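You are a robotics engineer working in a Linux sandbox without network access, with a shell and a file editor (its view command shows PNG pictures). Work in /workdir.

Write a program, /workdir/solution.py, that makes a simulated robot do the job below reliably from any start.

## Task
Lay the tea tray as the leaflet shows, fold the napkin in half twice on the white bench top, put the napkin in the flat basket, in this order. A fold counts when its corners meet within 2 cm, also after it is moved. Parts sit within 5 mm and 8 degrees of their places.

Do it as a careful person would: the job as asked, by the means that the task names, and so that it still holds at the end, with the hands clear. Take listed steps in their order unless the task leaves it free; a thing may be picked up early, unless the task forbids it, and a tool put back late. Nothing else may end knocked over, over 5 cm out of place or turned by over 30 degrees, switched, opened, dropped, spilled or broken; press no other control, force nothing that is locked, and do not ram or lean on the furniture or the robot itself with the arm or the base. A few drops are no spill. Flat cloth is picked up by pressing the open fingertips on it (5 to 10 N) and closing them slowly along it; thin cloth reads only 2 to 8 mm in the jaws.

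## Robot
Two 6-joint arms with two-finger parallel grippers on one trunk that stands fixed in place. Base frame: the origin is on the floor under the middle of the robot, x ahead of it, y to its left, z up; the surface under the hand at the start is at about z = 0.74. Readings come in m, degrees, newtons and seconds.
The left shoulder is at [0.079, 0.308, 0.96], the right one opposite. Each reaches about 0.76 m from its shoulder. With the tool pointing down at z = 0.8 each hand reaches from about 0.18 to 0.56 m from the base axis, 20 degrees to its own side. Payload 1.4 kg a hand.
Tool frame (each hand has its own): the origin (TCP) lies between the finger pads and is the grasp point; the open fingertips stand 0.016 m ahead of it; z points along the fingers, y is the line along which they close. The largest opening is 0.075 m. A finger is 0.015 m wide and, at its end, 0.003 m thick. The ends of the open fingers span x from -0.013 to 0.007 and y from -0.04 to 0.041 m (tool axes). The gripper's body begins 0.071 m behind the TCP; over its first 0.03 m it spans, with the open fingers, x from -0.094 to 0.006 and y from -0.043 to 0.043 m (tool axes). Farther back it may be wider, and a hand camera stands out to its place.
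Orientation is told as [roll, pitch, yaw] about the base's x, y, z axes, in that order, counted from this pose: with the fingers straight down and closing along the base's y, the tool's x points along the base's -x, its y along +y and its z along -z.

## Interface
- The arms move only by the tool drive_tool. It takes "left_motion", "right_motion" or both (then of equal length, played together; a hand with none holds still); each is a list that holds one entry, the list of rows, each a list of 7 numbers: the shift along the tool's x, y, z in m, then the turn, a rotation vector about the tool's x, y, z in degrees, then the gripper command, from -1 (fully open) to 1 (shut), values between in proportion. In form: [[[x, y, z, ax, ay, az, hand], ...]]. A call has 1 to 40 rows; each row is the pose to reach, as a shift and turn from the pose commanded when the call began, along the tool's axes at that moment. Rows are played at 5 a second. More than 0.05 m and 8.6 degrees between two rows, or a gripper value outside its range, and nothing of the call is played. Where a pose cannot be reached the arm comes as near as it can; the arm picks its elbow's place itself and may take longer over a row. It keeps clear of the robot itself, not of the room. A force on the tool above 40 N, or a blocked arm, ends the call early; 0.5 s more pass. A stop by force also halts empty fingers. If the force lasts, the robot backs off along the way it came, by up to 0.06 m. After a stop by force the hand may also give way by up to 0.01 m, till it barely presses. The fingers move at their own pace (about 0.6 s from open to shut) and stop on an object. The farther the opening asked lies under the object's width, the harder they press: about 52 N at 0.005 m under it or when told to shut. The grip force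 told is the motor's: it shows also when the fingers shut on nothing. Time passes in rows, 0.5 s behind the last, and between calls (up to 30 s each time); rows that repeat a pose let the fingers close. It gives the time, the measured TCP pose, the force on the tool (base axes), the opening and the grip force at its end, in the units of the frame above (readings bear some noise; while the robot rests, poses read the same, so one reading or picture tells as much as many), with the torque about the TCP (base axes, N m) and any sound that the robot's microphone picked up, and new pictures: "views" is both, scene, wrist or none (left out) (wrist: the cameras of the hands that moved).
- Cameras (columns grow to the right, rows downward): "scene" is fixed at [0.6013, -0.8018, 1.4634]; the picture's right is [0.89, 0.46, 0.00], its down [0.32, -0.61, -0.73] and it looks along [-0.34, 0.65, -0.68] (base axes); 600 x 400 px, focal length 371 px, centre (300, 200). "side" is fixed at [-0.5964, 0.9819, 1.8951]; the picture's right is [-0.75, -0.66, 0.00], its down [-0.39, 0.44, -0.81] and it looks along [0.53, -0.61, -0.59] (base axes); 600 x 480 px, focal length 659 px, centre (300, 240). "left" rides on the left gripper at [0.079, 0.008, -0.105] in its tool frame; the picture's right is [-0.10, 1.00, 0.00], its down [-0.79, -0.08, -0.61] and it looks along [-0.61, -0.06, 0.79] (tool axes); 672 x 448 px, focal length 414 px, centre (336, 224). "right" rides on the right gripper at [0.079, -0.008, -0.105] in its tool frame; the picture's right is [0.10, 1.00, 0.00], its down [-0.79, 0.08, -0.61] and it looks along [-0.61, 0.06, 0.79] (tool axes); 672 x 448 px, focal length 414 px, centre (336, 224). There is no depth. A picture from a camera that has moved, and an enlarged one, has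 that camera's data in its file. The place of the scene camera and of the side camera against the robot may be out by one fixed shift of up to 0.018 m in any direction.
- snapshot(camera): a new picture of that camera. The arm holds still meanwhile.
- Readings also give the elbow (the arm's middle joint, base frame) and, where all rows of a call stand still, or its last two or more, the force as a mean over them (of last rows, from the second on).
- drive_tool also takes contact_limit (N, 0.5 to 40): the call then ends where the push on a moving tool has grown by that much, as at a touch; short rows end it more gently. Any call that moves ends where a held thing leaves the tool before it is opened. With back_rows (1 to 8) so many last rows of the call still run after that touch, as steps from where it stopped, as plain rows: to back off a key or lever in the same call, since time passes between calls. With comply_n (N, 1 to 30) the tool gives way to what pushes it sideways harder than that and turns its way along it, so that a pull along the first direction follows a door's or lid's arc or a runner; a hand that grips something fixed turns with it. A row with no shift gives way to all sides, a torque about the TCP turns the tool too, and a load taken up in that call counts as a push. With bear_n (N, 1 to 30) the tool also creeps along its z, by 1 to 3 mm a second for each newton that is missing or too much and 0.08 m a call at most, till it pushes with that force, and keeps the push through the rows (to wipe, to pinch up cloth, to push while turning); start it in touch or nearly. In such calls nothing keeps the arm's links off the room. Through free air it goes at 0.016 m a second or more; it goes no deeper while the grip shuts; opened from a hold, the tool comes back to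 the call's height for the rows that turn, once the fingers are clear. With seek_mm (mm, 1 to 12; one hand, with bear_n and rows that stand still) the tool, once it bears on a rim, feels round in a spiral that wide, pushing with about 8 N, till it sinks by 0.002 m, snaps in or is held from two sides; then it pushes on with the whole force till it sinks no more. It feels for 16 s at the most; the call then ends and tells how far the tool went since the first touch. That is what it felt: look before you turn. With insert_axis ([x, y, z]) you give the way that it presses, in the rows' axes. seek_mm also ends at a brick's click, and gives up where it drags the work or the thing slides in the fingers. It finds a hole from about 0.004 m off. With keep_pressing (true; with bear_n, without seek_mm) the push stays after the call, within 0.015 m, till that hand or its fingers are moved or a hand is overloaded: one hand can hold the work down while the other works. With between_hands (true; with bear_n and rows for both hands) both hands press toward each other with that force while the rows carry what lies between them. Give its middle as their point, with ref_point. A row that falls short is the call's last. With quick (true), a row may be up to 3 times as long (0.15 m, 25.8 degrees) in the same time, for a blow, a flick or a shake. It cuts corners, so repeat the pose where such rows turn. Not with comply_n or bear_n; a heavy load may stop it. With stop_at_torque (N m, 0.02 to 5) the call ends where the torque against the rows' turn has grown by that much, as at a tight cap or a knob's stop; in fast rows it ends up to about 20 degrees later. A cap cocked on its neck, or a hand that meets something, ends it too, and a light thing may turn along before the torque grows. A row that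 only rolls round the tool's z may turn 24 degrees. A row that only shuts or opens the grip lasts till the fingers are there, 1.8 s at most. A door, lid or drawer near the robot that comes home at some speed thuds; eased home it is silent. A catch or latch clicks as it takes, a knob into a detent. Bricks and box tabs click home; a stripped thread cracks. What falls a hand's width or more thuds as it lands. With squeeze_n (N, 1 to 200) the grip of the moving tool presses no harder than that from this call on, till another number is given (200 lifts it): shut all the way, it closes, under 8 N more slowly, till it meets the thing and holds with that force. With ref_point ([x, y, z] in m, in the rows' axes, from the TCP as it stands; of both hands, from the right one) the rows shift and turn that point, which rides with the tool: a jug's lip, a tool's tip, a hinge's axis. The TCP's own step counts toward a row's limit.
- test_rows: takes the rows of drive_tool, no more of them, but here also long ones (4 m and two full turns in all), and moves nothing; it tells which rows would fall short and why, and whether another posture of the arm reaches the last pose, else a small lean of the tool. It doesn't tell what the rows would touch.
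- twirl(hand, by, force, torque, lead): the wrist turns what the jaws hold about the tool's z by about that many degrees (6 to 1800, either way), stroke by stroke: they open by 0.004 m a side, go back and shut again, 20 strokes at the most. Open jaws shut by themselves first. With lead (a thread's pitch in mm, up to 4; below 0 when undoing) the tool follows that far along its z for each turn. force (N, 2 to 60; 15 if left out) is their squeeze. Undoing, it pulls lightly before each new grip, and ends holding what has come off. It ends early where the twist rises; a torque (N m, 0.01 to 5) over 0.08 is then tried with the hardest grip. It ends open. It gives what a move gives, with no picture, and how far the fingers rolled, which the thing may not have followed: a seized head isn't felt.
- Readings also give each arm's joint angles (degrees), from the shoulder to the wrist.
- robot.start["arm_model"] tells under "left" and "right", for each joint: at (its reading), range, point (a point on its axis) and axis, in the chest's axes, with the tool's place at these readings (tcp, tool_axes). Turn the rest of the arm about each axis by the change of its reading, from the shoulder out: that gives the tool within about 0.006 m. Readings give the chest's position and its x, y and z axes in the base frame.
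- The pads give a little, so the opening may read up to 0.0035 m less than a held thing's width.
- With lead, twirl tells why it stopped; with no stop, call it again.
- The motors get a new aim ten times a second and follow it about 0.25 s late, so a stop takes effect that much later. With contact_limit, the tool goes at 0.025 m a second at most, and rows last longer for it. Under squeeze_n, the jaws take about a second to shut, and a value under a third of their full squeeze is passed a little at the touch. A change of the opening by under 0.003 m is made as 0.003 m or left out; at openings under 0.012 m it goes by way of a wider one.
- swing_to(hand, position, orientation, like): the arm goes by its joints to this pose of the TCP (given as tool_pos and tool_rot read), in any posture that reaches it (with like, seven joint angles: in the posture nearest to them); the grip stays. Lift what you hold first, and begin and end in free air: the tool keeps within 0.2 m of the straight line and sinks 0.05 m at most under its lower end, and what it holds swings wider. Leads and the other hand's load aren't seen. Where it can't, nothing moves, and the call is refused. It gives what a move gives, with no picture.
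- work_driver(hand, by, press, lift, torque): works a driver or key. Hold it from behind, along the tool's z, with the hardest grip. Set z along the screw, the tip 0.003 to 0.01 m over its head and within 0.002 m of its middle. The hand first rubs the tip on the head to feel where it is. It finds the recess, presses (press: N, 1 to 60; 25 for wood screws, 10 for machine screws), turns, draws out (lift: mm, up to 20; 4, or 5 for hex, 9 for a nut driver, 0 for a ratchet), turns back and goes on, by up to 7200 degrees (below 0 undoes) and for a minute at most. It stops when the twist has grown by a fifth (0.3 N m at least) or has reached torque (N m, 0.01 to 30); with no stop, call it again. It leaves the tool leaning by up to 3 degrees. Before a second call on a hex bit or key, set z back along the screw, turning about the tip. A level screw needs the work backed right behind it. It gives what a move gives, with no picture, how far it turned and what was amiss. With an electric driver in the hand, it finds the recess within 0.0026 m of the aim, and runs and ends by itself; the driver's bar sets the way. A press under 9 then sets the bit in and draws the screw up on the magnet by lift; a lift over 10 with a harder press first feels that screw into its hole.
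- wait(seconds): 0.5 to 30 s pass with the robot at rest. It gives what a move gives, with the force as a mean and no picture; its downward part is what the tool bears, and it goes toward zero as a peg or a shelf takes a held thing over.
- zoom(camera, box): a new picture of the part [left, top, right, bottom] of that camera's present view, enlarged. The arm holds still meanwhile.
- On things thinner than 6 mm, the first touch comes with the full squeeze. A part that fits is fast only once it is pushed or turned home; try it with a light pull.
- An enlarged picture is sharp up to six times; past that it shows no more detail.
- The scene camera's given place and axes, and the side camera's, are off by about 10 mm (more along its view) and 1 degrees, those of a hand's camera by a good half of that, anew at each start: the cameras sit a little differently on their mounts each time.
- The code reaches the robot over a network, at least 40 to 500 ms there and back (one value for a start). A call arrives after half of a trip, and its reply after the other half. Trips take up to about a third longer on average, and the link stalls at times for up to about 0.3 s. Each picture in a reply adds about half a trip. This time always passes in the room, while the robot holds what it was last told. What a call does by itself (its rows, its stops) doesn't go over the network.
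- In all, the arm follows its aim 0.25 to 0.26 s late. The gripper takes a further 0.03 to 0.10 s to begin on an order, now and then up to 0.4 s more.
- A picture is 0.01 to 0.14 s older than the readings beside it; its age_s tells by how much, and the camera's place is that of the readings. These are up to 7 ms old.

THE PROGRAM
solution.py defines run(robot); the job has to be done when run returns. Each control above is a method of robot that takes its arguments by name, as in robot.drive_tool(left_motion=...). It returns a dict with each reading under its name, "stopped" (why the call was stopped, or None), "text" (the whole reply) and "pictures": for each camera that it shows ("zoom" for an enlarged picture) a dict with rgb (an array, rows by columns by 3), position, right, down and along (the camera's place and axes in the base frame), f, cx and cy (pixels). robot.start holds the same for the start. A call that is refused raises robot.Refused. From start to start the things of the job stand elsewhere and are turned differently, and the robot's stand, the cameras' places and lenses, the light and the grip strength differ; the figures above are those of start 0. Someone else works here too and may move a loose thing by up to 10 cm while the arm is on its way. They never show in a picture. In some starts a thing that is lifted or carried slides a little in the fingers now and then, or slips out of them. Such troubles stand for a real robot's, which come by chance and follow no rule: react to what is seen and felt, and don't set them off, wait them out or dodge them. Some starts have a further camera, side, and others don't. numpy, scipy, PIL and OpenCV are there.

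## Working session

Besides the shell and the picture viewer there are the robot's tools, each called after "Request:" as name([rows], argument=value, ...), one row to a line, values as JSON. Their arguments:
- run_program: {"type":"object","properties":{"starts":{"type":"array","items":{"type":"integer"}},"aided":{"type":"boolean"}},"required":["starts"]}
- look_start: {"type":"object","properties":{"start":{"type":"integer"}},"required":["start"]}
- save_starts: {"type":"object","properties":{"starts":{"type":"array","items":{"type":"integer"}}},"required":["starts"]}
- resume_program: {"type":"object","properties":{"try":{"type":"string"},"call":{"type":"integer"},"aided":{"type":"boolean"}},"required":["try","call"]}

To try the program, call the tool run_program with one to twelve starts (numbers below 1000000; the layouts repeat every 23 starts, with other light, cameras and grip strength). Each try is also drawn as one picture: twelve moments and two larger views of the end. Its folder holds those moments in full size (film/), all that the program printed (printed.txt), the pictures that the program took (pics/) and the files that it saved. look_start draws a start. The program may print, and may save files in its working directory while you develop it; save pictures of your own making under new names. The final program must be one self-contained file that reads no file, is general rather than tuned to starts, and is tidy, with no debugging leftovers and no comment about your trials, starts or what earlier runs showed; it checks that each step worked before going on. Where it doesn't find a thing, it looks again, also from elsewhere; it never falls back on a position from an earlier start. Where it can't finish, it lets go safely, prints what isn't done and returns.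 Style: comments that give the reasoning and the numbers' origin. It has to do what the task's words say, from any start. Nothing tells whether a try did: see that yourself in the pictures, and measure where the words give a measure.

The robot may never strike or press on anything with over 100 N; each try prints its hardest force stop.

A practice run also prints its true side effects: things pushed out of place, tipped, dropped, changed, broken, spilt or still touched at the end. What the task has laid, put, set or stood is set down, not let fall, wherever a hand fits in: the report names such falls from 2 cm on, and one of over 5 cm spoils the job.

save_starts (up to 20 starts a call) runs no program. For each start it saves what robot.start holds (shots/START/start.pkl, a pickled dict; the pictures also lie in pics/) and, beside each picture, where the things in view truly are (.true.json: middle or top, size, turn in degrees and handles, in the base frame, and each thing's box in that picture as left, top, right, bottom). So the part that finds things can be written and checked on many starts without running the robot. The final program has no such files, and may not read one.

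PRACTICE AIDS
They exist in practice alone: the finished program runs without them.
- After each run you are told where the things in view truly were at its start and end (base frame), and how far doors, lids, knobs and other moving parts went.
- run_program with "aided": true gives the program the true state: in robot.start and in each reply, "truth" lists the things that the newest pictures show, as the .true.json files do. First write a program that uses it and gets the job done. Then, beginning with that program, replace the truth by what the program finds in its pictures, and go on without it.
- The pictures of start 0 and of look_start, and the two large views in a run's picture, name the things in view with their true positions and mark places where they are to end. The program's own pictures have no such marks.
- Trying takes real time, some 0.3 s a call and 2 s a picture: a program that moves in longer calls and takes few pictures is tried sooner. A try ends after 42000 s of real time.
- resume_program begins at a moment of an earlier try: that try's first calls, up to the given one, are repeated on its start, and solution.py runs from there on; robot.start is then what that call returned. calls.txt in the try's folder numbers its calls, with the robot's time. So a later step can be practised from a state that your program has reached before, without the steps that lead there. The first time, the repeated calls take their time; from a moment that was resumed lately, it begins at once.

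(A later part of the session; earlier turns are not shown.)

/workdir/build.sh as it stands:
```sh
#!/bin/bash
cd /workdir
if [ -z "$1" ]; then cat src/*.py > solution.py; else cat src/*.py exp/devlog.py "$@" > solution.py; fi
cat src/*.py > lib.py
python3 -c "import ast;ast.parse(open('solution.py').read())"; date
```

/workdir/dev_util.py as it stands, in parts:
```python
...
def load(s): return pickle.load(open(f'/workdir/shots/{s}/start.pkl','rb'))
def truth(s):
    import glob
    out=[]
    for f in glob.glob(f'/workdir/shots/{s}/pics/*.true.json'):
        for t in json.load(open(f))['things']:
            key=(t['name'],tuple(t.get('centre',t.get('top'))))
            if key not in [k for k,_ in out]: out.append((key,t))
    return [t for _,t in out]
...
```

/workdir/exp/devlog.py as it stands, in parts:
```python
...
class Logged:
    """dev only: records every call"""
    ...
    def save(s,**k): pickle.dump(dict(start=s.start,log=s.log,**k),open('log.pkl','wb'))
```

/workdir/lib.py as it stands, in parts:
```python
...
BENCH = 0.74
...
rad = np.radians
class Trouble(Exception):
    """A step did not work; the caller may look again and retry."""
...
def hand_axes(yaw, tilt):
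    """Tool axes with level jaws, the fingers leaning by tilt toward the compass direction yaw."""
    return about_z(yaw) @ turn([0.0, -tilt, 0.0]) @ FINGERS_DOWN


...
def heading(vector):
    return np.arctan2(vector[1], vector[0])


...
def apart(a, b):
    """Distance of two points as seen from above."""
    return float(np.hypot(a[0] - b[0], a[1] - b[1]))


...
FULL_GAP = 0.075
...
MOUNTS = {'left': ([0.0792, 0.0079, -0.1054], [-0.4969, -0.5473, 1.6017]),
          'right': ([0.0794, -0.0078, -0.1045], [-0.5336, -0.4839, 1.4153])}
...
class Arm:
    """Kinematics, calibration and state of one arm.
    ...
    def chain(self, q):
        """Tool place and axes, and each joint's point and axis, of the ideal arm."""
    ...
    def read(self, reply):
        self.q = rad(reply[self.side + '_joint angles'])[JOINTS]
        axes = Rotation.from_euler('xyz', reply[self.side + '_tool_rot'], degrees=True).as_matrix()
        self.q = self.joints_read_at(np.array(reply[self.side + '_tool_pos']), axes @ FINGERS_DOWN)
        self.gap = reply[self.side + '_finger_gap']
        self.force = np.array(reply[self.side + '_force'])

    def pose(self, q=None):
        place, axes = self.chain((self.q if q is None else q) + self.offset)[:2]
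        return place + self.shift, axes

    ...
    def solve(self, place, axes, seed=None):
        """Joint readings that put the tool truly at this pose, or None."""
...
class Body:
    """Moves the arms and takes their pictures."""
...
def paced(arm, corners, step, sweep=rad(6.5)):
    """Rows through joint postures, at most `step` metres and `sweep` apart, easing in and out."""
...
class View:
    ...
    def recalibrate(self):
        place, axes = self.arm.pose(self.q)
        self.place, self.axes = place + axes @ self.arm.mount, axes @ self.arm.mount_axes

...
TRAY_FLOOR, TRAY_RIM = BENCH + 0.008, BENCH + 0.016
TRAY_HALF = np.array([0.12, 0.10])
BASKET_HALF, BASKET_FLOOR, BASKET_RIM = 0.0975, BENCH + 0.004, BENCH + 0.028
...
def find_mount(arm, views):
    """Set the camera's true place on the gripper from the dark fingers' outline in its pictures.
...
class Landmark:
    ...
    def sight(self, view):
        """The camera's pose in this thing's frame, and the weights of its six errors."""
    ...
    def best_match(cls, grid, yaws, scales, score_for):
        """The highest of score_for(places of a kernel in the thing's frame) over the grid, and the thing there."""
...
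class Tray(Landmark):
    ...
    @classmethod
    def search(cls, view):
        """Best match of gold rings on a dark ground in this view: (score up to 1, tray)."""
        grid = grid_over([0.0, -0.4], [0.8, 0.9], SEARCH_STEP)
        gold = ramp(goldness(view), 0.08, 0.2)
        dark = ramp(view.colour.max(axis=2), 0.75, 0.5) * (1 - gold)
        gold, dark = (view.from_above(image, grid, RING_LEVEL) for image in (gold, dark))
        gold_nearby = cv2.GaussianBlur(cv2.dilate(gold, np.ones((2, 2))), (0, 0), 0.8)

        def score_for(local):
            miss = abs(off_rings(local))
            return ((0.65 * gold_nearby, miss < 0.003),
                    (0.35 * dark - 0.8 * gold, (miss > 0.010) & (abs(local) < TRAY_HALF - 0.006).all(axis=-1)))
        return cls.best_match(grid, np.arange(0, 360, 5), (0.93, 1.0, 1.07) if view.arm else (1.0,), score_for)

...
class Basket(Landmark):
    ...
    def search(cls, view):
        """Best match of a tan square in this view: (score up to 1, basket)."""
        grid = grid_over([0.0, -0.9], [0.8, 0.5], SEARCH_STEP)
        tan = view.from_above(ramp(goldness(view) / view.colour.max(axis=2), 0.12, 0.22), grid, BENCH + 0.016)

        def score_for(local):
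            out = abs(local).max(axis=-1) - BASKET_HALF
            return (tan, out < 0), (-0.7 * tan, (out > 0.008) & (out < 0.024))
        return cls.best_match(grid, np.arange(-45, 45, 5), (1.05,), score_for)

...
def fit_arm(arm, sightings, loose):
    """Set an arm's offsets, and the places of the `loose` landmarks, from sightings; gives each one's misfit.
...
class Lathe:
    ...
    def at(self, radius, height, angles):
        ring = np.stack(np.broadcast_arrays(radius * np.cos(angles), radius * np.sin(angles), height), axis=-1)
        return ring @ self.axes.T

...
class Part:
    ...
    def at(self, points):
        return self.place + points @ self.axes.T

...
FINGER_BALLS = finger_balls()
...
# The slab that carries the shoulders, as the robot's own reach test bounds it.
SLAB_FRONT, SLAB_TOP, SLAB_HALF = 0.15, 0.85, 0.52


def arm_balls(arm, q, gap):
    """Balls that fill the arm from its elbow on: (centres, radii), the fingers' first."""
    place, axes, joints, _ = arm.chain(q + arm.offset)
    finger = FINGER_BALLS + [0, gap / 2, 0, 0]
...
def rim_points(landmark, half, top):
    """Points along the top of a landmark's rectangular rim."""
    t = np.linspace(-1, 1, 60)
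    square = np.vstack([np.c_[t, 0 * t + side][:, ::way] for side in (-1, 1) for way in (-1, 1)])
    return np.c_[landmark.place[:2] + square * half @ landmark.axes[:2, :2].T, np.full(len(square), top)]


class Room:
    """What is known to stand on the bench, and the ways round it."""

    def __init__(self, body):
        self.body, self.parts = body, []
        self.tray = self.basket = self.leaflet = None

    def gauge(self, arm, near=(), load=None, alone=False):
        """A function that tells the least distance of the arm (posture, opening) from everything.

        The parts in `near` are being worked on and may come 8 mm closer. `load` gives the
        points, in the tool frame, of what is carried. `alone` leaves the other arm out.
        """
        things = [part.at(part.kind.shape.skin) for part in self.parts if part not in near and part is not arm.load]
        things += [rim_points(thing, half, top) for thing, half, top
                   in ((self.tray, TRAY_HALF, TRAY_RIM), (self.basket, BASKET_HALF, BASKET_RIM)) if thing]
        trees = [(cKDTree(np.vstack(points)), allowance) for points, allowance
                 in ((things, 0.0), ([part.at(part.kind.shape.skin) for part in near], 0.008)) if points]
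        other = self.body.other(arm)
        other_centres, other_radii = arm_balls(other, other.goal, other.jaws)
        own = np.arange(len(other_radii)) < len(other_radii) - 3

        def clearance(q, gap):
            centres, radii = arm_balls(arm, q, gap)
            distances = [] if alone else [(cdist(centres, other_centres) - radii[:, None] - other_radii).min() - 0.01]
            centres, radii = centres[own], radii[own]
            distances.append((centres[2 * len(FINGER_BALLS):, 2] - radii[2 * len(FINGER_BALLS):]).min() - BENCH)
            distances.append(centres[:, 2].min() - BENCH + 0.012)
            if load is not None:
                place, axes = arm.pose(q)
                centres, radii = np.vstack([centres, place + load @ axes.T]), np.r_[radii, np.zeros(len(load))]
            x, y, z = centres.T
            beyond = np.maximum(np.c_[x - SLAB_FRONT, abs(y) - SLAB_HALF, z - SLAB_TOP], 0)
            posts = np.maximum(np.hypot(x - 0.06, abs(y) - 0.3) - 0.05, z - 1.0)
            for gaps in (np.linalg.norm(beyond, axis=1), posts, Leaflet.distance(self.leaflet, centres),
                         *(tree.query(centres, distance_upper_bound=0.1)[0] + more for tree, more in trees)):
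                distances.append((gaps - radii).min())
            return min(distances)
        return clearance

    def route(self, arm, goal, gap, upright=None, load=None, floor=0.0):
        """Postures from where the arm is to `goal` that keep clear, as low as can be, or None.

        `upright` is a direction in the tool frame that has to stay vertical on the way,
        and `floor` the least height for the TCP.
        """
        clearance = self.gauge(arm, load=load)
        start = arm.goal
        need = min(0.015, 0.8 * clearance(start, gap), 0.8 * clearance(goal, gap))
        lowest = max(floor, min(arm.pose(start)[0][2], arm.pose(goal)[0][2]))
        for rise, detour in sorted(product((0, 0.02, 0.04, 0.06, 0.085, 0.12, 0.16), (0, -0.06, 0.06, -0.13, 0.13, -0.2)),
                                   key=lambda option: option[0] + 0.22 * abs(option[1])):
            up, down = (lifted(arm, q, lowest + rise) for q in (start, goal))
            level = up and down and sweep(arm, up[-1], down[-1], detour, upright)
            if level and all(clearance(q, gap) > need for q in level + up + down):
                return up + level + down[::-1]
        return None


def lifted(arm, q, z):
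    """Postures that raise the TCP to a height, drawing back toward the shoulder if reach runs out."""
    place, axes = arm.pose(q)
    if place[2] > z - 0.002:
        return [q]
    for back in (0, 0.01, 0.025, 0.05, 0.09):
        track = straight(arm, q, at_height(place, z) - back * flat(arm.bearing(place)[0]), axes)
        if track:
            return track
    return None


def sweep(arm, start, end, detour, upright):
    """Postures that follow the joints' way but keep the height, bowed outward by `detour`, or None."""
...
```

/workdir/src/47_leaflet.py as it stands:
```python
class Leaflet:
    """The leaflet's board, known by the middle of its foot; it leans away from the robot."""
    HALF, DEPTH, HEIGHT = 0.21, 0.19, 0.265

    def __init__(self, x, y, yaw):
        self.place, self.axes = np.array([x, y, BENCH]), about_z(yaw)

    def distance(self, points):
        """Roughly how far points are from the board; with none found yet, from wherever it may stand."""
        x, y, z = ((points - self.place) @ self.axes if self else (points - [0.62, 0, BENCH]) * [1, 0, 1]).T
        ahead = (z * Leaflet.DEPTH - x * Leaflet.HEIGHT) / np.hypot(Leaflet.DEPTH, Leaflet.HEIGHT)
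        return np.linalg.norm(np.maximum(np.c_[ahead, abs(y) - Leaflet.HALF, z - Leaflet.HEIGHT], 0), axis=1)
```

```bash
cd /workdir && cat dev_util.py exp/devlog.py exp/common.py exp/e.py exp/f.py t2.py t8.py show.py; python3 lay.py; ls runs shots | head -80
```

```text
import pickle, json, numpy as np, cv2
from PIL import Image
def load(s): return pickle.load(open(f'/workdir/shots/{s}/start.pkl','rb'))
def truth(s):
    import glob
    out=[]
    for f in glob.glob(f'/workdir/shots/{s}/pics/*.true.json'):
        for t in json.load(open(f))['things']:
            key=(t['name'],tuple(t.get('centre',t.get('top'))))
            if key not in [k for k,_ in out]: out.append((key,t))
    return [t for _,t in out]
def sheet(ims,cols,path,labels=None):
    h=max(i.shape[0] for i in ims); w=max(i.shape[1] for i in ims)
    rows=(len(ims)+cols-1)//cols
    S=np.zeros((rows*h,cols*w,3),np.uint8)
    for k,i in enumerate(ims):
        i=np.ascontiguousarray(i).copy()
        if i.ndim==2: i=np.dstack([i]*3)
        if labels: cv2.putText(i,str(labels[k]),(4,16),0,0.55,(255,255,0),2)
        S[k//cols*h:k//cols*h+i.shape[0],k%cols*w:k%cols*w+i.shape[1]]=i
    Image.fromarray(S).save(path)
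def loadlog(run):
    L=pickle.load(open(f'/workdir/runs/{run}/log.pkl','rb'))
    last=L['start']
    for e in L['log']:
        if 'clock' in e['r']: last=e['r']
        e['last']=last
    return L
def pic(e):
    c,p=next(iter(e['r']['pictures'].items()))
    return dict(p,rgb=cv2.imdecode(p['png'],1))
import pickle, time
class Logged:
    """dev only: records every call"""
    def __init__(s,robot):
        s.__dict__.update(r=robot,start=robot.start,Refused=robot.Refused,log=[],tag='',last=robot.start,truth={})
    def __getattr__(s,n):
        f=getattr(s.r,n)
        def call(**k):
            r=f(**k)
            if 'clock' in r: s.last=r
            rec={a:b for a,b in r.items() if a!='pictures'}
            rec['pictures']={c:dict({a:b for a,b in p.items() if a!='rgb'},png=cv2.imencode('.png',np.asarray(p['rgb']))[1]) for c,p in r.get('pictures',{}).items()}
            s.log.append(dict(n=len(s.log)+1,call=n,args=k,tag=s.tag,r=rec))
            return r
        return call
    def extra(s): return [l for l in s.last['text'].split('\n') if not l.startswith(('left_','right_','chest','clock','left joints','right joints'))]
    def save(s,**k): pickle.dump(dict(start=s.start,log=s.log,**k),open('log.pkl','wb'))
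import os
def look_pose(arm,target,yaw,tilt,dist,aim=rad(24)):
    R=hand_axes(yaw,tilt); ray=R@np.array([-np.sin(aim),-0.04*arm.sign,np.cos(aim)])
    return target-dist*ray-R@arm.mount,R
class X:
    def __init__(s,robot):
        s.robot=Logged(robot); s.B=Body(s.robot); s.L,s.R=s.B.arms
        s.n=os.getcwd().split('start')[-1]; s.T=robot.start['truth']
        for a in s.B.arms: s.B.renew_aim(a)
    def get(s,n): return [np.array(t['centre']) for t in s.T if t['name']==n]
    def go(s,arm,p,Rr,gap=None):
        q=arm.solve(np.array(p,float),Rr)
        if q is None: return False
        ok=s.B.play({arm:paced(arm,[arm.goal,q],0.04)},None if gap is None else {arm:gap})
        if not ok: print('stop',s.robot.extra()); s.B.renew_aim(arm)
        return True
    def line(s,arm,p,Rr,step=.02,gap=None,**k):
        tr=straight(arm,arm.goal,np.array(p,float),Rr)
        if tr is None: print('no line',p); return False
        ok=s.B.play({arm:paced(arm,tr,step)},None if gap is None else {arm:gap},**k)
        if not ok: print('stop',s.robot.extra())
        return ok
    def park(s,a): return s.go(a,[.22,.55*a.sign,1.05],hand_axes(.9*a.sign,.3))
    def calibrate(s):
        for a in s.B.arms:
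            o,sh,m,r=map(np.array,CALS[s.n][a.side]); a.offset,a.shift,a.mount,a.mount_axes=o,sh,m,turn(r)
    def napkin(s,label=''):
        for t in s.robot.last.get('truth',[]):
            if t['name']=='napkin':
                label and print(label,t['own_corners'],t['top_z'],t['lies_open']); return np.array(t['own_corners'])
    def shot(s,tag,at=None,half=45):
        s.robot.tag=tag; v=View(s.robot.start['pictures']['scene'])
        u=v.pixels(at); r=s.robot.zoom(camera='scene',box=[int(u[0]-1.5*half),int(u[1]-half),int(u[0]+1.5*half),int(u[1]+half)])
        return r

def redness(v):
    r,g,b=np.moveaxis(v.colour,-1,0); return ramp((r-g)/(r+.05),.08,.2)
def cloth_from_above(v,grid):
    m=(v.from_above(redness(v),grid,.742)>.5).astype(np.uint8)
    return cv2.morphologyEx(m,cv2.MORPH_CLOSE,np.ones((15,15)))
def run(robot):
    x=X(robot); B,L,R=x.B,x.L,x.R; robot=x.robot
    try:
        x.calibrate(); C=x.napkin(); mid=C.mean(0)
        if x.n=='16':
            x.park(R); c=max(x.get('small cup'),key=lambda c:c[1]); t=[t for t in x.T if t['name']=='tea tray'][0]; tray=Tray(*t['centre'][:2],rad(t['yaw']))
            Rr=hand_axes(0,0); x.go(L,at_height(c,.9),Rr); x.line(L,at_height(c,.83),Rr); B.settle([L]); x.line(L,at_height(c,.785),Rr); B.play({L:[L.goal]*3},{L:0},squeeze_n=15); print('cup gap',L.gap,L.pose()[0])
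            x.line(L,at_height(c,.86),Rr); p=tray.ring(2); x.line(L,at_height(p,.86),Rr); x.line(L,at_height(p,.815),Rr); B.settle([L]); robot.tag='cup'; B.look(L)
            for z in np.arange(.806,.785,-.002):
                x.line(L,at_height(p,z),Rr); print('%.3f %.4f'%(z,L.pose()[0][2]),L.force[2],[t['foot_top_z'][0] for t in robot.last['truth'] if t['name']=='small cup' and apart(t['centre'],p)<.03],end='; ')
            B.play({L:[L.goal]*3},{L:.075}); x.line(L,at_height(p,.92),Rr); B.look(L); print(p)
        V={'0':[(15,30,0,0),(25,40,0,0),(10,25,0,0),(35,50,0,0),(15,30,3,0),(25,40,3,0)],
           '3':[(15,30,3,1),(25,40,3,1),(15,30,0,1),(35,50,2,1),(10,25,4,1),(20,30,3,-1)],
           '16':[(55,50,0,0),(80,75,0,0),(45,40,0,0),(65,60,0,1),(35,30,0,0)]}[x.n]
        x.park(L); arm=R
        for k,(d,gap,roll,stay) in enumerate(V):
            d/=1e3; gap/=1e3; px=mid[0]+[0,.03,-.03][k%3]; C=x.napkin(); e=np.array([px,np.sort(C[:,1])[:2].mean(),.742])
            x.go(arm,*look_pose(arm,e,0,0,.27),.075); robot.tag='look'; v=B.look(arm)
            g=grid_over([px-.02,e[1]-.05],[px+.0205,e[1]+.08],.001); m=cloth_from_above(v,g)[20]; e[1]=g[20,len(m)-np.argmin(m[:100][::-1])-len(m)+100,1]
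            Rr=turn([rad(roll),0,0])@hand_axes(0,0); p=at_height(e+[0,d-gap/2,0],.7415)-FINGERTIP*Rr[:,2]
            x.go(arm,p+.04*UP,Rr,gap); x.line(arm,p+.005*UP,Rr,.015); B.settle([arm],.0015,2)
            robot.tag=f'V{int(d*1e3)},{int(gap*1e3)},{roll},{stay}'
            B.play({arm:[arm.goal]*6},bear_n=7); a=arm.pose()[0]-p; f=robot.last.get('right_mean force')
            gs=np.r_[np.arange(gap-.004,0,-.004),0,0,0]
            tr=[arm.solve(p+.005*UP+[0,stay*(gap-g_)/2,0],Rr,arm.goal) for g_ in gs]
            ok=B.play({arm:tr},{arm:gs},bear_n=7); g1=arm.gap; b=arm.pose()[0]-p; B.look(arm); B.lose_aim(arm)
            p2=arm.pose()[0]; x.line(arm,p2+[0,.01,.05],Rr,.015); B.look(arm); B.renew_aim(arm); C2=x.napkin()
            print(robot.tag,'press',(a*1e3).round(1),f,'shut',(b*1e3).round(1),ok,g1,'lifted',arm.gap,'moved',((C2-C)[:,:2]*1e3).round().astype(int).tolist())
            x.line(arm,at_height(e+[0,.002,0],.764),Rr,.015); B.play({arm:[arm.goal]*3},{arm:.03}); x.line(arm,at_height(e,.83),Rr,.02)
    finally: robot.save()
import re
def run(robot):
    B=Body(robot); L,R=B.arms
    for a in B.arms: B.renew_aim(a)
    def rows(a,poses):
        p0,r0=a.aim
        return [[[*map(float,r0.T@(p-p0)),*map(float,np.degrees(turn_of(r0.T@r))),-1.] for p,r in poses]]
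    def first(t):
        m=re.search(r'row (\d+)',t); return int(m.group(1))-1 if m and 'every row is in reach' not in t else None
    out=[]; xs=np.arange(.335,.14,-.005); shown=0
    for y in (0,.15,.3,.45):
        for z in (.757,.80,.87,.94):
            for yaw,tilt in ((0,0),(0,20),(0,-20),(-45,0),(-45,25),(-90,0),(-90,30),(-135,0),(45,0),(90,0)):
                Rr=hand_axes(rad(yaw),rad(tilt)); ok=[L.solve(np.array([x,y,z]),Rr) is not None for x in xs]
                n=(ok+[False]).index(False)
                if n==0: continue
                t=robot.test_rows(left_motion=rows(L,[(np.array([x,y,z]),Rr) for x in xs[:n]]))['text']; out.append(('one',y,z,yaw,tilt,n,t))
    ds=np.arange(.15,.0,-.004)
    for x in (.3,.42):
        for yaw,tilt in ((90,0),(90,20),(90,30),(90,40),(45,0),(45,25),(0,0),(135,0),(135,20)):
            t=robot.test_rows(**{a.side+'_motion':rows(a,[(np.array([x,a.sign*d,.76]),hand_axes(-a.sign*rad(yaw),rad(tilt))) for d in ds]) for a in B.arms})['text']; out.append(('two',x,yaw,tilt,t))
    import pickle; pickle.dump(out,open('probe.pkl','wb'))
from dev_util import *
from lib import *
import time
np.set_printoptions(suppress=True,linewidth=170)
def calib(run,verbose=True,basket=True):
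    L=loadlog(run); st=L['start']; arms={h:Arm(st,h) for h in('left','right')}
    def mk(e):
        h=e['args']['camera']; arms[h].read(e['last']); return View(pic(e),arms[h])
    tray=None; SS={}
    for h,arm in arms.items():
        es=[e for e in L['log'] if e['call']=='snapshot' and e['args']['camera']==h and e['last'][h+'_finger_gap']>.07]
        t0=time.time(); find_mount(arm,[mk(e) for e in es][:7])
        S=[]; loose=[]
        for tag,K in (('cal',Tray),('flat basket',Basket))[:1+basket]:
            thing=tray if K is Tray else None
            for e in es:
                if e['tag']!=tag: continue
                v=mk(e); sc,t=K.search(v)
                if thing is not None and K is Basket: t=K(*t.place[:2],thing.yaw+wrapped(4*(t.yaw-thing.yaw))/4)
                try: s=t.sight(v)
                except Trouble as x: print(x,sc); continue
                if thing is None: thing=t; loose.append(t)
                S.append(s._replace(landmark=thing))
            if K is Tray: tray=thing
        err=fit_arm(arm,S,loose); SS[h]=S
        if verbose: print(h,'mount',((arm.mount-MOUNTS[h][0])*1e3).round(1),'off',np.degrees(arm.offset).round(2),'shift',(arm.shift*1e3).round(1),[(t.place.round(4),np.degrees(t.yaw).round(2)) for t in loose],err.round(1),round(time.time()-t0,1))
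    L['S']=SS
    return L,arms,tray,mk
def napcorner(v,c):
    """true-ish measure of a napkin corner near c: intersect two short edge fits"""
    g=grid_over(c[:2]-.03,c[:2]+.03,.0005); col=v.colour
    red=v.from_above(ramp(col[...,0]-col[...,1],.02,.3),g,.742); ok=v.from_above(np.ones(col.shape[:2],np.float32),g,.742)
    return g,red,ok
if __name__=='__main__':
    import sys
    for run in sys.argv[1:]:
      for bk in (False,True):
        L,arms,tray,mk=calib(run,True,bk); T={t['name']:t for t in L['start']['truth']}
        C=np.array(T['napkin']['own_corners']); mid=C.mean(0); out=[]
        for e in L['log']:
            if e['tag']=='napkin' and e['call']=='snapshot':
                v=mk(e); o=[]
                for c in C:
                    g,red,ok=napcorner(v,c)
                    if ok.min()<.9 or (red>.5).sum()<500: o.append([np.nan]*2); continue
                    n,lab=cv2.connectedComponents(cv2.morphologyEx((red>.5).astype(np.uint8),cv2.MORPH_CLOSE,np.ones((25,25))))
                    P=g[lab==np.bincount(lab[lab>0]).argmax()]; d=unit(c-mid)[:2]; o.append(P[np.argsort(P@d)[-3:]].mean(0)+.0007*d-c[:2])
                out.append(o)
        out=np.array(out)*1e3; print('   corner err mean',np.nanmean(out,0).round(1).tolist(),'sd',np.nanstd(out,0).mean().round(1),T['flat basket']['centre'],T['tea tray']['centre'])
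from t2 import *
K={'small cup':CUP,'tea tin':TIN,'tea strainer':STRAINER,'teapot lid':LID,'clay teapot':TEAPOT}
def trueparts(T):
    out=[]
    for t in T:
        if t['name'] in K:
            p=at_height(t['centre'],t['foot_top_z'][0]); R=about_z(rad(t['yaw']))
            if t['name']=='clay teapot': p=p-R@[.022,.0145,0]
            out.append(Part(K[t['name']],p,R))
    return out
if __name__=='__main__':
  for run in('009_start0','009_start16','008_start1'):
    L,arms,tray,mk=calib(run,False); TP=trueparts(L['start']['truth'])
    for e in L['log']:
        if e['call']=='snapshot' and e['tag'] in('cal','flat basket','napkin','small cup','tea strainer','teapot lid'):
            v=mk(e); t0=time.time(); o=''
            for k in K.values():
                for p in search_parts(k,v,(.2,-.75),(.82,.7)):
                    t=min((t for t in TP if t.kind is k),key=lambda t:apart(t.place,p.place)); d=apart(t.place,p.place)*1e3
                    if d<20 or p.score>.3: o+=f" {k.name[:3]}{'' if d<20 else '!!'} {p.score:.2f}/{d:.0f}"+(f"/{np.degrees(wrapped(p.yaw-t.yaw)):.0f}" if k is TEAPOT else '')
            print(e['n'],f'{time.time()-t0:.1f}s',o)
import sys
from dev_util import *
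run=sys.argv[1]; tags=sys.argv[2].split(','); cols=int(sys.argv[3]) if len(sys.argv)>3 else 4; sc=float(sys.argv[4]) if len(sys.argv)>4 else .6
L=loadlog(run); ims=[];lab=[]
for e in L['log']:
    if e['r'].get('pictures') and (tags==['*'] or any(e['tag'].startswith(t) for t in tags)):
        a=pic(e)['rgb']; 
        if e['args'].get('camera') in('left','right'): a=a[::-1,::-1]
        ims.append(cv2.resize(a,(int(672*sc),int(448*sc)),interpolation=cv2.INTER_AREA)); lab.append(f"{e['n']} {e['tag']}")
if len(sys.argv)>5: sl=slice(*map(int,sys.argv[5].split(':'))); ims=ims[sl]; lab=lab[sl]
sheet(ims,cols,'v/a.png',lab); print(len(ims))
0 edge 0.18 nap (0.38,-0.15) bask (0.28,-0.45,-91) tray (0.31,0.22,-93) pot (0.52,0.07,4) tin (0.43,0.40,87) cups (0.58,0.26) (0.44,-0.38) (0.61,-0.47) str (0.56,-0.35) lid (0.44,-0.49) leaf (0.74,-0.14)
1 edge 0.23 nap (0.43,-0.05) bask (0.34,-0.38,-94) tray (0.34,0.30,-93) pot (0.59,0.21,25) tin (0.51,0.38,99) cups (0.63,0.38) (0.63,-0.23) (0.55,-0.38) str (0.59,-0.47) lid (0.52,-0.26) leaf 
2 edge 0.23 nap (0.45,0.05) bask (0.35,-0.28,-99) tray (0.37,0.39,-87) pot (0.58,0.32,0) tin (0.76,0.35,-31) cups (0.65,0.53) (0.68,-0.34) (0.64,-0.24) str (0.55,-0.17) lid (0.55,-0.35) leaf 
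3 edge 0.18 nap (0.38,-0.05) bask (0.35,-0.37,13) tray (0.31,0.28,-87) pot (0.52,0.17,-8) tin (0.48,0.43,-46) cups (0.51,0.33) (0.60,-0.55) (0.59,-0.18) str (0.60,-0.00) lid (0.54,-0.46) leaf 
4 edge 0.18 nap (0.33,-0.09) bask (0.29,-0.39,-91) tray (0.31,0.24,-96) pot (0.56,0.14,1) tin (0.50,0.36,23) cups (0.71,0.19) (0.55,-0.42) (0.61,-0.18) str (0.61,-0.34) lid (0.45,-0.33) leaf 
5 edge 0.23 nap (0.43,-0.05) bask (0.35,-0.35,-102) tray (0.36,0.26,-90) pot (0.58,0.17,-7) tin (0.54,0.40,117) cups (0.67,0.32) (0.63,-0.22) (0.56,-0.44) str (0.52,-0.24) lid (0.67,-0.52) leaf 
6 edge 0.18 nap (0.36,0.10) bask (0.35,-0.20,-102) tray (0.32,0.47,88) pot (0.54,0.41,-46) tin (0.48,0.54,74) cups (0.60,0.26) (0.62,-0.14) (0.46,-0.38) str (0.55,-0.41) lid (0.59,0.01) leaf (0.76,0.16)
7 edge 0.18 nap (0.35,-0.15) bask (0.29,-0.42,-90) tray (0.28,0.22,-83) pot (0.58,0.09,3) tin (0.55,0.27,26) cups (0.46,0.21) (0.45,-0.65) (0.61,-0.32) str (0.56,-0.52) lid (0.54,-0.43) leaf 
8 edge 0.18 nap (0.38,-0.00) bask (0.30,-0.32,-93) tray (0.32,0.42,-77) pot (0.54,0.25,10) tin (0.62,0.45,-54) cups (0.30,0.23) (0.51,-0.21) (0.51,-0.43) str (0.60,-0.33) lid (0.50,-0.30) leaf 
9 edge 0.18 nap (0.38,-0.15) bask (0.31,-0.43,-92) tray (0.35,0.13,-180) pot (0.57,0.18,82) tin (0.48,0.33,-168) cups (0.58,0.00) (0.54,-0.55) (0.57,-0.63) str (0.59,-0.14) lid (0.60,-0.31) leaf 
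10 edge 0.18 nap (0.38,-0.00) bask (0.29,-0.31,-86) tray (0.30,0.35,-91) pot (0.53,0.23,-14) tin (0.71,0.34,104) cups (0.48,0.46) (0.55,-0.20) (0.66,-0.27) str (0.46,-0.19) lid (0.57,-0.46) leaf 
11 edge 0.18 nap (0.38,-0.00) bask (0.28,-0.29,-91) tray (0.37,0.49,86) pot (0.55,0.25,-9) tin (0.59,0.38,-148) cups (0.62,0.48) (0.70,-0.27) (0.55,-0.36) str (0.55,-0.45) lid (0.46,-0.28) leaf 
12 edge 0.18 nap (0.37,-0.11) bask (0.29,-0.39,-85) tray (0.36,0.24,-81) pot (0.57,0.17,180) tin (0.60,0.43,-125) cups (0.55,0.33) (0.58,-0.35) (0.66,-0.44) str (0.52,-0.47) lid (0.56,-0.26) leaf 
13 edge 0.18 nap (0.37,-0.01) bask (0.29,-0.30,-89) tray (0.28,0.33,-90) pot (0.50,0.22,4) tin (0.53,0.44,-97) cups (0.55,0.37) (0.69,-0.43) (0.52,-0.35) str (0.57,-0.15) lid (0.46,-0.49) leaf 
14 edge 0.18 nap (0.36,-0.05) bask (0.33,-0.33,-83) tray (0.33,0.25,-98) pot (0.53,0.19,-96) tin (0.61,0.33,-168) cups (0.39,0.49) (0.51,-0.36) (0.46,-0.53) str (0.67,-0.36) lid (0.58,-0.12) leaf 
15 edge 0.23 nap (0.48,0.04) bask (0.35,-0.22,-84) tray (0.35,0.37,-93) pot (0.55,0.28,-7) tin (0.65,0.47,126) cups (0.35,0.56) (0.55,-0.23) (0.61,-0.38) str (0.50,-0.41) lid (0.67,-0.18) leaf 
16 edge 0.18 nap (0.38,-0.05) bask (0.29,-0.36,-91) tray (0.30,0.24,-93) pot (0.50,0.23,-14) tin (0.49,0.48,78) cups (0.47,0.40) (0.51,-0.26) (0.58,-0.18) str (0.47,-0.39) lid (0.58,-0.35) leaf (0.77,-0.05)
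17 edge 0.23 nap (0.39,-0.15) bask (0.36,-0.46,-91) tray (0.34,0.16,-89) pot (0.54,0.09,-6) tin (0.57,0.23,167) cups (0.62,0.36) (0.56,-0.38) (0.58,-0.54) str (0.63,-0.14) lid (0.71,-0.37) leaf 
18 edge 0.23 nap (0.42,-0.16) bask (0.38,-0.43,-98) tray (0.35,0.15,-85) pot (0.59,0.19,-22) tin (0.36,0.34,1) cups (0.66,0.34) (0.58,-0.38) (0.68,-0.41) str (0.57,-0.48) lid (0.72,-0.57) leaf 
19 edge 0.23 nap (0.45,-0.06) bask (0.34,-0.34,-84) tray (0.36,0.28,-90) pot (0.56,0.19,3) tin (0.76,0.27,-118) cups (0.49,0.48) (0.54,-0.30) (0.53,-0.40) str (0.71,-0.32) lid (0.74,-0.41) leaf 
20 edge 0.18 nap (0.46,-0.14) bask (0.32,-0.44,-91) tray (0.32,0.15,-95) pot (0.53,0.16,176) tin (0.44,0.32,-13) cups (0.61,0.33) (0.58,-0.32) (0.48,-0.53) str (0.48,-0.41) lid (0.58,-0.59) leaf 
21 edge 0.23 nap (0.41,-0.05) bask (0.37,-0.32,-92) tray (0.37,0.24,-90) pot (0.57,0.18,1) tin (0.38,0.45,-75) cups (0.55,0.37) (0.63,-0.20) (0.59,-0.47) str (0.58,-0.32) lid (0.37,-0.52) leaf (0.75,0.06)
22 edge 0.18 nap (0.41,-0.11) bask (0.29,-0.40,-84) tray (0.31,0.20,-90) pot (0.56,0.14,9) tin (0.47,0.29,65) cups (0.67,0.26) (0.66,-0.37) (0.53,-0.43) str (0.58,-0.28) lid (0.64,-0.53) leaf 
runs:
003_start0
004_start0
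005_start0
006_start1
007_start2
007_start3
007_start4
008_start1
008_start7
009_start0
009_start16
009_start3
010_start0
010_start16
010_start3
011_start3

shots:
0
1
10
11
12
13
14
15
16
17
18
19
2
20
21
22
23
24
25
26
27
28
29
3
30
31
32
33
34
35
36
37
38
39
4
5
6
7
8
9
```

View /workdir/start0/pics/000_scene.png

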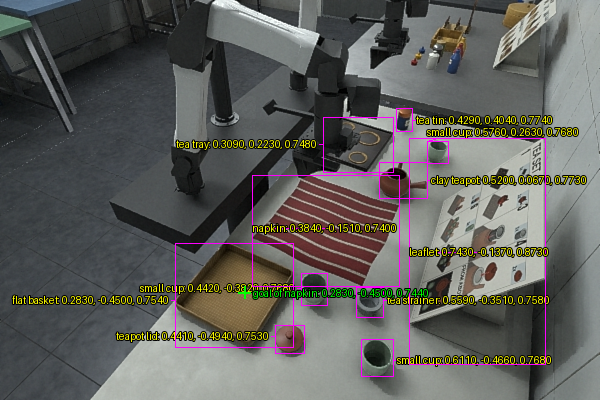

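View /workdir/start0/pics/000_side.png

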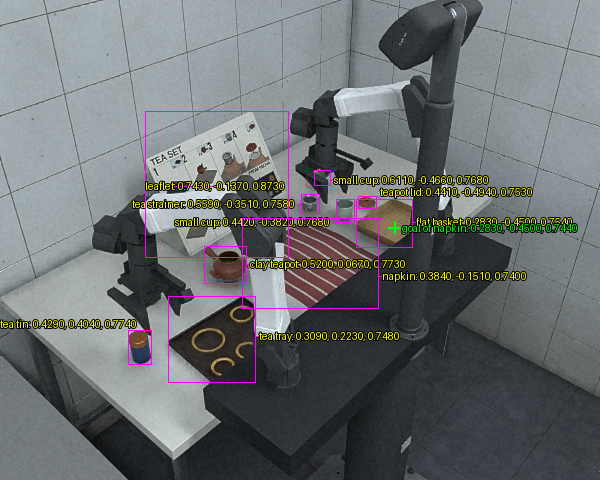

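```bash
cd /workdir && rm src/47_leaflet.py && python3 - <<'E'
import re
s=open('src/50_room.py').read()
a=s.index('class Room:'); b=s.index('def lifted(')
new='''class Room:
    """What is known to stand on the bench, and the ways round it."""

    def __init__(self, body):
        self.body, self.parts = body, []
        self.tray = self.basket = None
        self.unknown = 0.08  # up to this height anything may stand, till the parts are found

    def gauge(self, arm, near=(), load=None, alone=False):
        """A function that tells the least distance of the arm (posture, opening) from everything.

        The parts in `near` are being worked on and may come 8 mm closer. `load` gives the
        points, in the tool frame, of what is carried. `alone` leaves the other arm out.
        """
        things = [part.at(part.kind.shape.skin) for part in self.parts if part not in near and part is not arm.load]
        things += [rim_points(thing, half, top) for thing, half, top
                   in ((self.tray, TRAY_HALF, TRAY_RIM), (self.basket, BASKET_HALF, BASKET_RIM)) if thing]
        trees = [(cKDTree(np.vstack(points)), allowance) for points, allowance
                 in ((things, 0.0), ([part.at(part.kind.shape.skin) for part in near], 0.008)) if points]
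        other = self.body.other(arm)
        other_centres, other_radii = arm_balls(other, other.goal, other.jaws)
        fingers, ground = 2 * len(FINGER_BALLS), BENCH + self.unknown
        # Where a part stands that far out, the leaflet does not.
        foot = max([LEAFLET_FOOT] + [part.place[0] + 0.05 for part in near])

        def clearance(q, gap):
            centres, radii = arm_balls(arm, q, gap)
            distances = [] if alone else [(cdist(centres, other_centres) - radii[:, None] - other_radii).min() - 0.01]
            centres, radii = centres[:-3], radii[:-3]
            distances += [(centres[fingers:, 2] - radii[fingers:]).min() - ground, centres[:, 2].min() - ground + 0.012]
            if load is not None:
                place, axes = arm.pose(q)
                centres, radii = np.vstack([centres, place + load @ axes.T]), np.r_[radii, np.zeros(len(load))]
            leaflet = (np.array([foot, 0, BENCH]) - centres) @ LEAFLET_FACE
            for gaps in (from_trunk(centres), leaflet,
                         *(tree.query(centres, distance_upper_bound=0.1)[0] + more for tree, more in trees)):
                distances.append((gaps - radii).min())
            # The robot refuses to bring the camera near its trunk, and goes by its readings in that.
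            place, axes = arm.chain(q)[:2]
            return min(*distances, from_trunk(place[None] + axes @ MOUNTS[arm.side][0])[0] - 0.018)
        return clearance

    def route(self, arm, goal, gap, upright=None, load=None, floor=0.0, near=()):
        """Postures from where the arm is to `goal` that keep clear, as low as can be, or None.

        `upright` is a direction in the tool frame that has to stay vertical on the way,
        and `floor` the least height for the TCP.
        """
        clearance = self.gauge(arm, near, load)
        start = arm.goal
        need = min(0.015, clearance(start, gap) - 0.002, clearance(goal, gap) - 0.002)
        lowest = max(floor, min(arm.pose(start)[0][2], arm.pose(goal)[0][2]))
        for rise, detour in sorted(product((0, 0.02, 0.04, 0.06, 0.085, 0.12, 0.16), (0, -0.06, 0.06, -0.13, 0.13, -0.2)),
                                   key=lambda option: option[0] + 0.22 * abs(option[1])):
            up, down = (lifted(arm, q, lowest + rise) for q in (start, goal))
            level = up and down and sweep(arm, up[-1], down[-1], detour, upright)
            if level and all(clearance(q, gap) > need for q in level + up + down):
                return up + level + down[::-1]
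        return None

    def follow(self, arm, track, step=0.04, gap=None, **options):
        """Move through postures in free air."""
        if not self.body.play({arm: paced(arm, track, step)}, None if gap is None else {arm: gap}, **options):
            self.body.renew_aim(arm)
            raise Trouble(f'the {arm.side} arm was stopped on its way')

    def go(self, arm, goal, gap=FULL_GAP, near=()):
        """Take the empty hand to a posture; False if there is no clear way."""
        track = self.route(arm, goal, max(gap, arm.jaws), near=near)
        if track:
            self.follow(arm, track, gap=gap)
        return bool(track)

    def park(self, arm):
        """Take the hand up and out to its own side."""
        goal = arm.solve(np.array([0.22, 0.55 * arm.sign, 1.03]), hand_axes(0.9 * arm.sign, 0.3))
        if abs(goal - arm.goal).max() > 0.2 and not self.go(arm, goal):
            raise Trouble(f'no way to take the {arm.side} arm aside')

    def peer(self, arm, spot, yaw, tilt, distance):
        """A picture of a spot, from as near to this direction (degrees) and distance as can be, or None."""
        clearance = self.gauge(arm)
        options = product((0, 15, -15, 35, -35), (0, 8, -8, 16, 26, 36), (1, 0.88, 1.12, 0.76, 1.3))
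        for swing, lean, share in sorted(options, key=lambda o: abs(o[0]) / 2 + abs(o[1]) + 60 * abs(o[2] - 1)):
            axes = hand_axes(rad(yaw + swing), rad(tilt + lean))
            goal = arm.solve(spot - axes @ (share * distance * SIGHT_LINE + arm.mount), axes)
            if goal is not None and clearance(goal, FULL_GAP) > 0.02 and self.go(arm, goal):
                return self.body.look(arm)
        return None


def from_trunk(points):
    """Distance of points from the slab and the two shoulder posts on it."""
    x, y, z = points.T
    beyond = np.maximum(np.c_[x - SLAB_FRONT, abs(y) - SLAB_HALF, z - SLAB_TOP], 0)
    return np.minimum(np.linalg.norm(beyond, axis=1), np.maximum(np.hypot(x - 0.06, abs(y) - 0.3) - 0.05, z - 1.0))


'''
s=s[:a]+new+s[b:]
s=s.replace('''SLAB_FRONT, SLAB_TOP, SLAB_HALF = 0.15, 0.85, 0.52
''','''SLAB_FRONT, SLAB_TOP, SLAB_HALF = 0.15, 0.85, 0.52
# The leaflet's board stands behind the work and leans away by 36 degrees.
LEAFLET_FOOT, LEAFLET_FACE = 0.64, np.array([0.81, 0.0, -0.59])
# From the camera toward the middle of what the fingers leave free of its picture (tool axes).
SIGHT_LINE = np.array([-0.407, 0.0, 0.914])
''')
open('src/50_room.py','w').write(s)
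s=open('src/35_calibrate.py').read()
s=s.replace('''    def search(cls, view):
        """Best match of gold rings on a dark ground in this view: (score up to 1, tray)."""''','''    def search(cls, view, yaws=range(0, 360, 5)):
        """Best match of gold rings on a dark ground in this view: (score up to 1, tray)."""''')
s=s.replace("cls.best_match(grid, np.arange(0, 360, 5), (0.93, 1.0, 1.07) if view.arm else (1.0,), score_for)","cls.best_match(grid, yaws, (0.93, 1.0, 1.07), score_for)")
s=s.replace('''    def search(cls, view):
        """Best match of a tan''','''    def search(cls, view, yaws=range(-45, 45, 5)):
        """Best match of a tan''')
s=s.replace("cls.best_match(grid, np.arange(-45, 45, 5), (1.05,), score_for)","cls.best_match(grid, yaws, (1.05,), score_for)")
open('src/35_calibrate.py','w').write(s)
E
cat > src/60_survey.py <<'E'
# ---------------------------------------------------------------- the survey

# Looks over the left half of the bench, mirrored for the right: spot (x, y), yaw, tilt, distance.
# The first four cover it; the others see it from elsewhere.
OVERVIEW = [(0.32, 0.33, 0, 0, 0.38), (0.52, 0.50, 10, 12, 0.40), (0.54, 0.16, -10, 12, 0.40), (0.66, 0.34, 0, 22, 0.42),
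            (0.36, 0.14, -40, 5, 0.38), (0.36, 0.54, 40, 5, 0.38), (0.58, 0.26, -45, 18, 0.40),
            (0.58, 0.46, 45, 18, 0.40), (0.62, 0.02, -20, 25, 0.40), (0.66, 0.62, 25, 25, 0.42)]
# Looks at a landmark (yaw, tilt, distance) that turn the wrist's three joints enough to tell their errors apart.
ROUND_LOOKS = [(0, 0, 0.34), (70, 0, 0.33), (-70, 0, 0.33), (40, 12, 0.35), (-40, 12, 0.35), (100, 10, 0.33),
               (-100, 10, 0.33)]
SIDE_LOOKS = [(45, 15, 0.42), (80, 20, 0.45), (110, 20, 0.45)]


def overview(room, arm, looks):
    views = (room.peer(arm, np.array([x, arm.sign * y, BENCH]), arm.sign * yaw, tilt, distance)
             for x, y, yaw, tilt, distance in looks)
    return [view for view in views if view]


def sightings_of(landmark, views):
    """What these views tell of a landmark that is known only roughly, if they show enough of it."""
    found = []
    for view in views:
        score, seen = landmark.search(view, np.degrees(landmark.yaw) + np.arange(-15, 16, 5))
        try:
            if score > 0.45:
                found.append(seen.sight(view)._replace(landmark=landmark))
        except Trouble:
            pass
    return found


def calibrate(room, arm, kind):
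    """Find the landmark on an arm's side of the bench and calibrate the arm by it; gives it and the views taken."""
    room.park(room.body.other(arm))
    views = []
    for looks in (OVERVIEW[:4], OVERVIEW[4:]):
        views += overview(room, arm, looks)
        score, landmark = max((kind.search(view) for view in views), key=lambda match: match[0])
        if score > 0.62:
            break
    if score < 0.5:
        raise Trouble(f'the {kind.__name__.lower()} is not to be seen')
    close = [view for view in (room.peer(arm, landmark.place, *look) for look in ROUND_LOOKS) if view]
    # The tray ties the second arm into the first one's frame.
    across_bench = [view for view in (room.peer(arm, room.tray.place, *look) for look in SIDE_LOOKS if room.tray) if view]
    views += close + across_bench
    find_mount(arm, views)
    for view in views:
        view.recalibrate()
    sightings = sightings_of(landmark, close) + sightings_of(room.tray, across_bench)
    while len(sightings) >= 3:
        misfits = fit_arm(arm, sightings, [landmark])
        if misfits.max() < 3:
            for view in views:
                view.recalibrate()
            return landmark, views
        del sightings[misfits.argmax()]
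    raise Trouble(f'the {arm.side} arm could not be calibrated')
E
cat > exp/g.py <<'E'
def run(robot):
    robot=Logged(robot); B=Body(robot); room=Room(B)
    try:
        for a in B.arms: B.renew_aim(a)
        t0=time.process_time()
        robot.tag='L'; room.tray,vl=calibrate(room,B.left,Tray)
        robot.tag='R'; room.basket,vr=calibrate(room,B.right,Basket)
        room.park(B.right)
        print(len(vl),len(vr),room.tray.place.round(4),np.degrees(room.tray.yaw).round(1),room.basket.place.round(4),np.degrees(room.basket.yaw).round(1),'cpu',round(time.process_time()-t0))
    finally: robot.save(cal={a.side:(a.offset,a.shift,a.mount,a.mount_axes) for a in B.arms},marks=[t and (*t.place[:2],t.yaw) for t in (room.tray,room.basket)])
E
./build.sh exp/g.py
cat > fake.py <<'E'
"""kinematic stand-in for the robot, to test planning offline"""
from dev_util import *
from lib import *
import time
class FakeBody(Body):
    def __init__(s,start):
        s.left,s.right=s.arms=Arm(start,'left'),Arm(start,'right'); s.n=0
    def play(s,tracks,gaps=None,**o):
        for a,t in tracks.items():
            s.n+=len(t); a.q=a.goal=np.array(t[-1]); 
            if gaps and a in gaps: a.jaws=a.gap=np.ravel(gaps[a])[-1]
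        return True
    def look(s,arm): return arm.pose()
    def renew_aim(s,arm): pass
    def settle(s,*a,**k): pass
if __name__=='__main__':
  for n in (0,6,11,17):
    B=FakeBody(load(n)); room=Room(B); T={t['name']:t for t in truth(n)}; t0=time.time()
    def sh(vs): print(' '.join('-' if v is None else '(%.2f %.2f %.2f|%d %d)'%(*v[0],np.degrees(heading(v[1][:,1]))-90,np.degrees(np.arccos(-v[1][2,2]))) for v in vs),B.n,round(time.time()-t0,1))
    for arm,nm in ((B.left,'tea tray'),(B.right,'flat basket')):
        room.park(B.other(arm))
        if n==0: sh(overview(room,arm,OVERVIEW))
        sh([room.peer(arm,np.array(T[nm]['centre']),*l) for l in ROUND_LOOKS])
    sh([room.peer(arm,np.array(T['tea tray']['centre']),*l) for l in SIDE_LOOKS])
E
python3 fake.py
```

```text
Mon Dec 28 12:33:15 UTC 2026
(0.24 0.32 0.98|0 0) (0.39 0.47 0.98|10 12) (0.40 0.18 0.98|-10 12) (0.47 0.33 0.96|0 22) (0.28 0.20 0.97|-39 5) (0.29 0.47 0.97|40 5) (0.46 0.37 0.96|-44 18) (0.47 0.34 0.96|44 18) (0.44 0.08 0.94|-20 25) (0.48 0.53 0.95|25 25) 115 0.1
(0.25 0.22 0.95|0 0) (0.30 0.17 0.94|69 0) (0.28 0.27 0.94|-69 0) (0.23 0.15 0.94|39 12) (0.22 0.29 0.94|-39 12) (0.31 0.16 0.90|85 10) (0.32 0.31 0.93|-99 9) 246 0.3
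(0.24 -0.32 0.98|0 0) (0.39 -0.47 0.98|-10 12) (0.40 -0.18 0.98|10 12) (0.47 -0.33 0.96|0 22) (0.28 -0.20 0.98|39 5) (0.29 -0.47 0.98|-40 5) (0.46 -0.37 0.96|44 18) (0.47 -0.34 0.96|-44 18) (0.44 -0.08 0.94|20 25) (0.48 -0.53 0.95|-25 25) 380 0.4
(0.22 -0.44 0.96|0 0) (0.26 -0.50 0.95|69 0) (0.27 -0.40 0.95|-69 0) (0.20 -0.51 0.95|39 11) (0.19 -0.36 0.99|-39 12) (0.24 -0.53 0.94|65 9) (0.31 -0.36 0.94|-99 9) 501 0.6
(0.19 0.11 0.99|45 15) (0.27 0.03 1.00|79 20) (0.36 0.07 0.96|-250 20) 538 0.6
(0.26 0.46 0.95|0 0) (0.31 0.41 0.94|70 0) (0.30 0.52 0.94|-70 0) (0.25 0.39 0.94|40 12) (0.24 0.53 0.94|-39 11) (0.35 0.38 0.93|-259 10) (0.28 0.55 0.93|-64 9) 134 0.1
(0.30 -0.20 0.96|0 0) (0.33 -0.25 0.95|70 0) (0.34 -0.15 0.95|-69 0) (0.27 -0.27 0.95|40 12) (0.28 -0.13 0.95|-39 12) (0.36 -0.29 0.94|-259 9) (0.36 -0.11 0.94|-84 9) 287 0.3
(0.19 0.25 0.90|60 41) (0.27 0.21 0.94|79 36) (0.34 0.21 0.94|-265 36) 320 1.2
(0.31 0.48 0.95|0 0) (0.36 0.43 0.94|69 0) (0.35 0.54 0.94|-69 0) (0.30 0.41 0.94|39 12) (0.29 0.55 0.94|-39 11) (0.40 0.40 0.93|-260 10) (0.33 0.56 0.93|-64 9) 131 0.2
(0.22 -0.28 0.96|0 0) (0.26 -0.34 0.95|69 0) (0.27 -0.23 0.95|-69 0) (0.20 -0.35 0.95|39 11) (0.21 -0.21 0.95|-39 11) (0.29 -0.36 0.91|-260 9) (0.30 -0.23 0.91|-99 9) 285 0.3
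(0.24 0.27 0.90|60 41) (0.32 0.23 0.94|79 36) (0.39 0.19 0.89|-265 46) 320 1.4
(0.28 0.15 0.95|0 0) (0.33 0.10 0.94|69 0) (0.31 0.21 0.94|-70 0) (0.26 0.08 0.94|39 12) (0.25 0.22 0.94|-40 12) (0.34 0.10 0.94|84 1) (0.35 0.25 0.93|-100 10) 133 0.1
(0.30 -0.45 0.96|0 0) (0.33 -0.51 0.95|69 0) (0.35 -0.41 0.95|-69 0) (0.27 -0.52 0.95|39 12) (0.28 -0.39 0.95|-39 12) (0.31 -0.54 0.94|64 9) (0.38 -0.37 0.94|-99 9) 281 0.3
(0.22 0.05 0.99|45 15) (0.30 -0.04 1.00|79 20) (0.39 0.00 0.96|-250 20) 318 0.3
```

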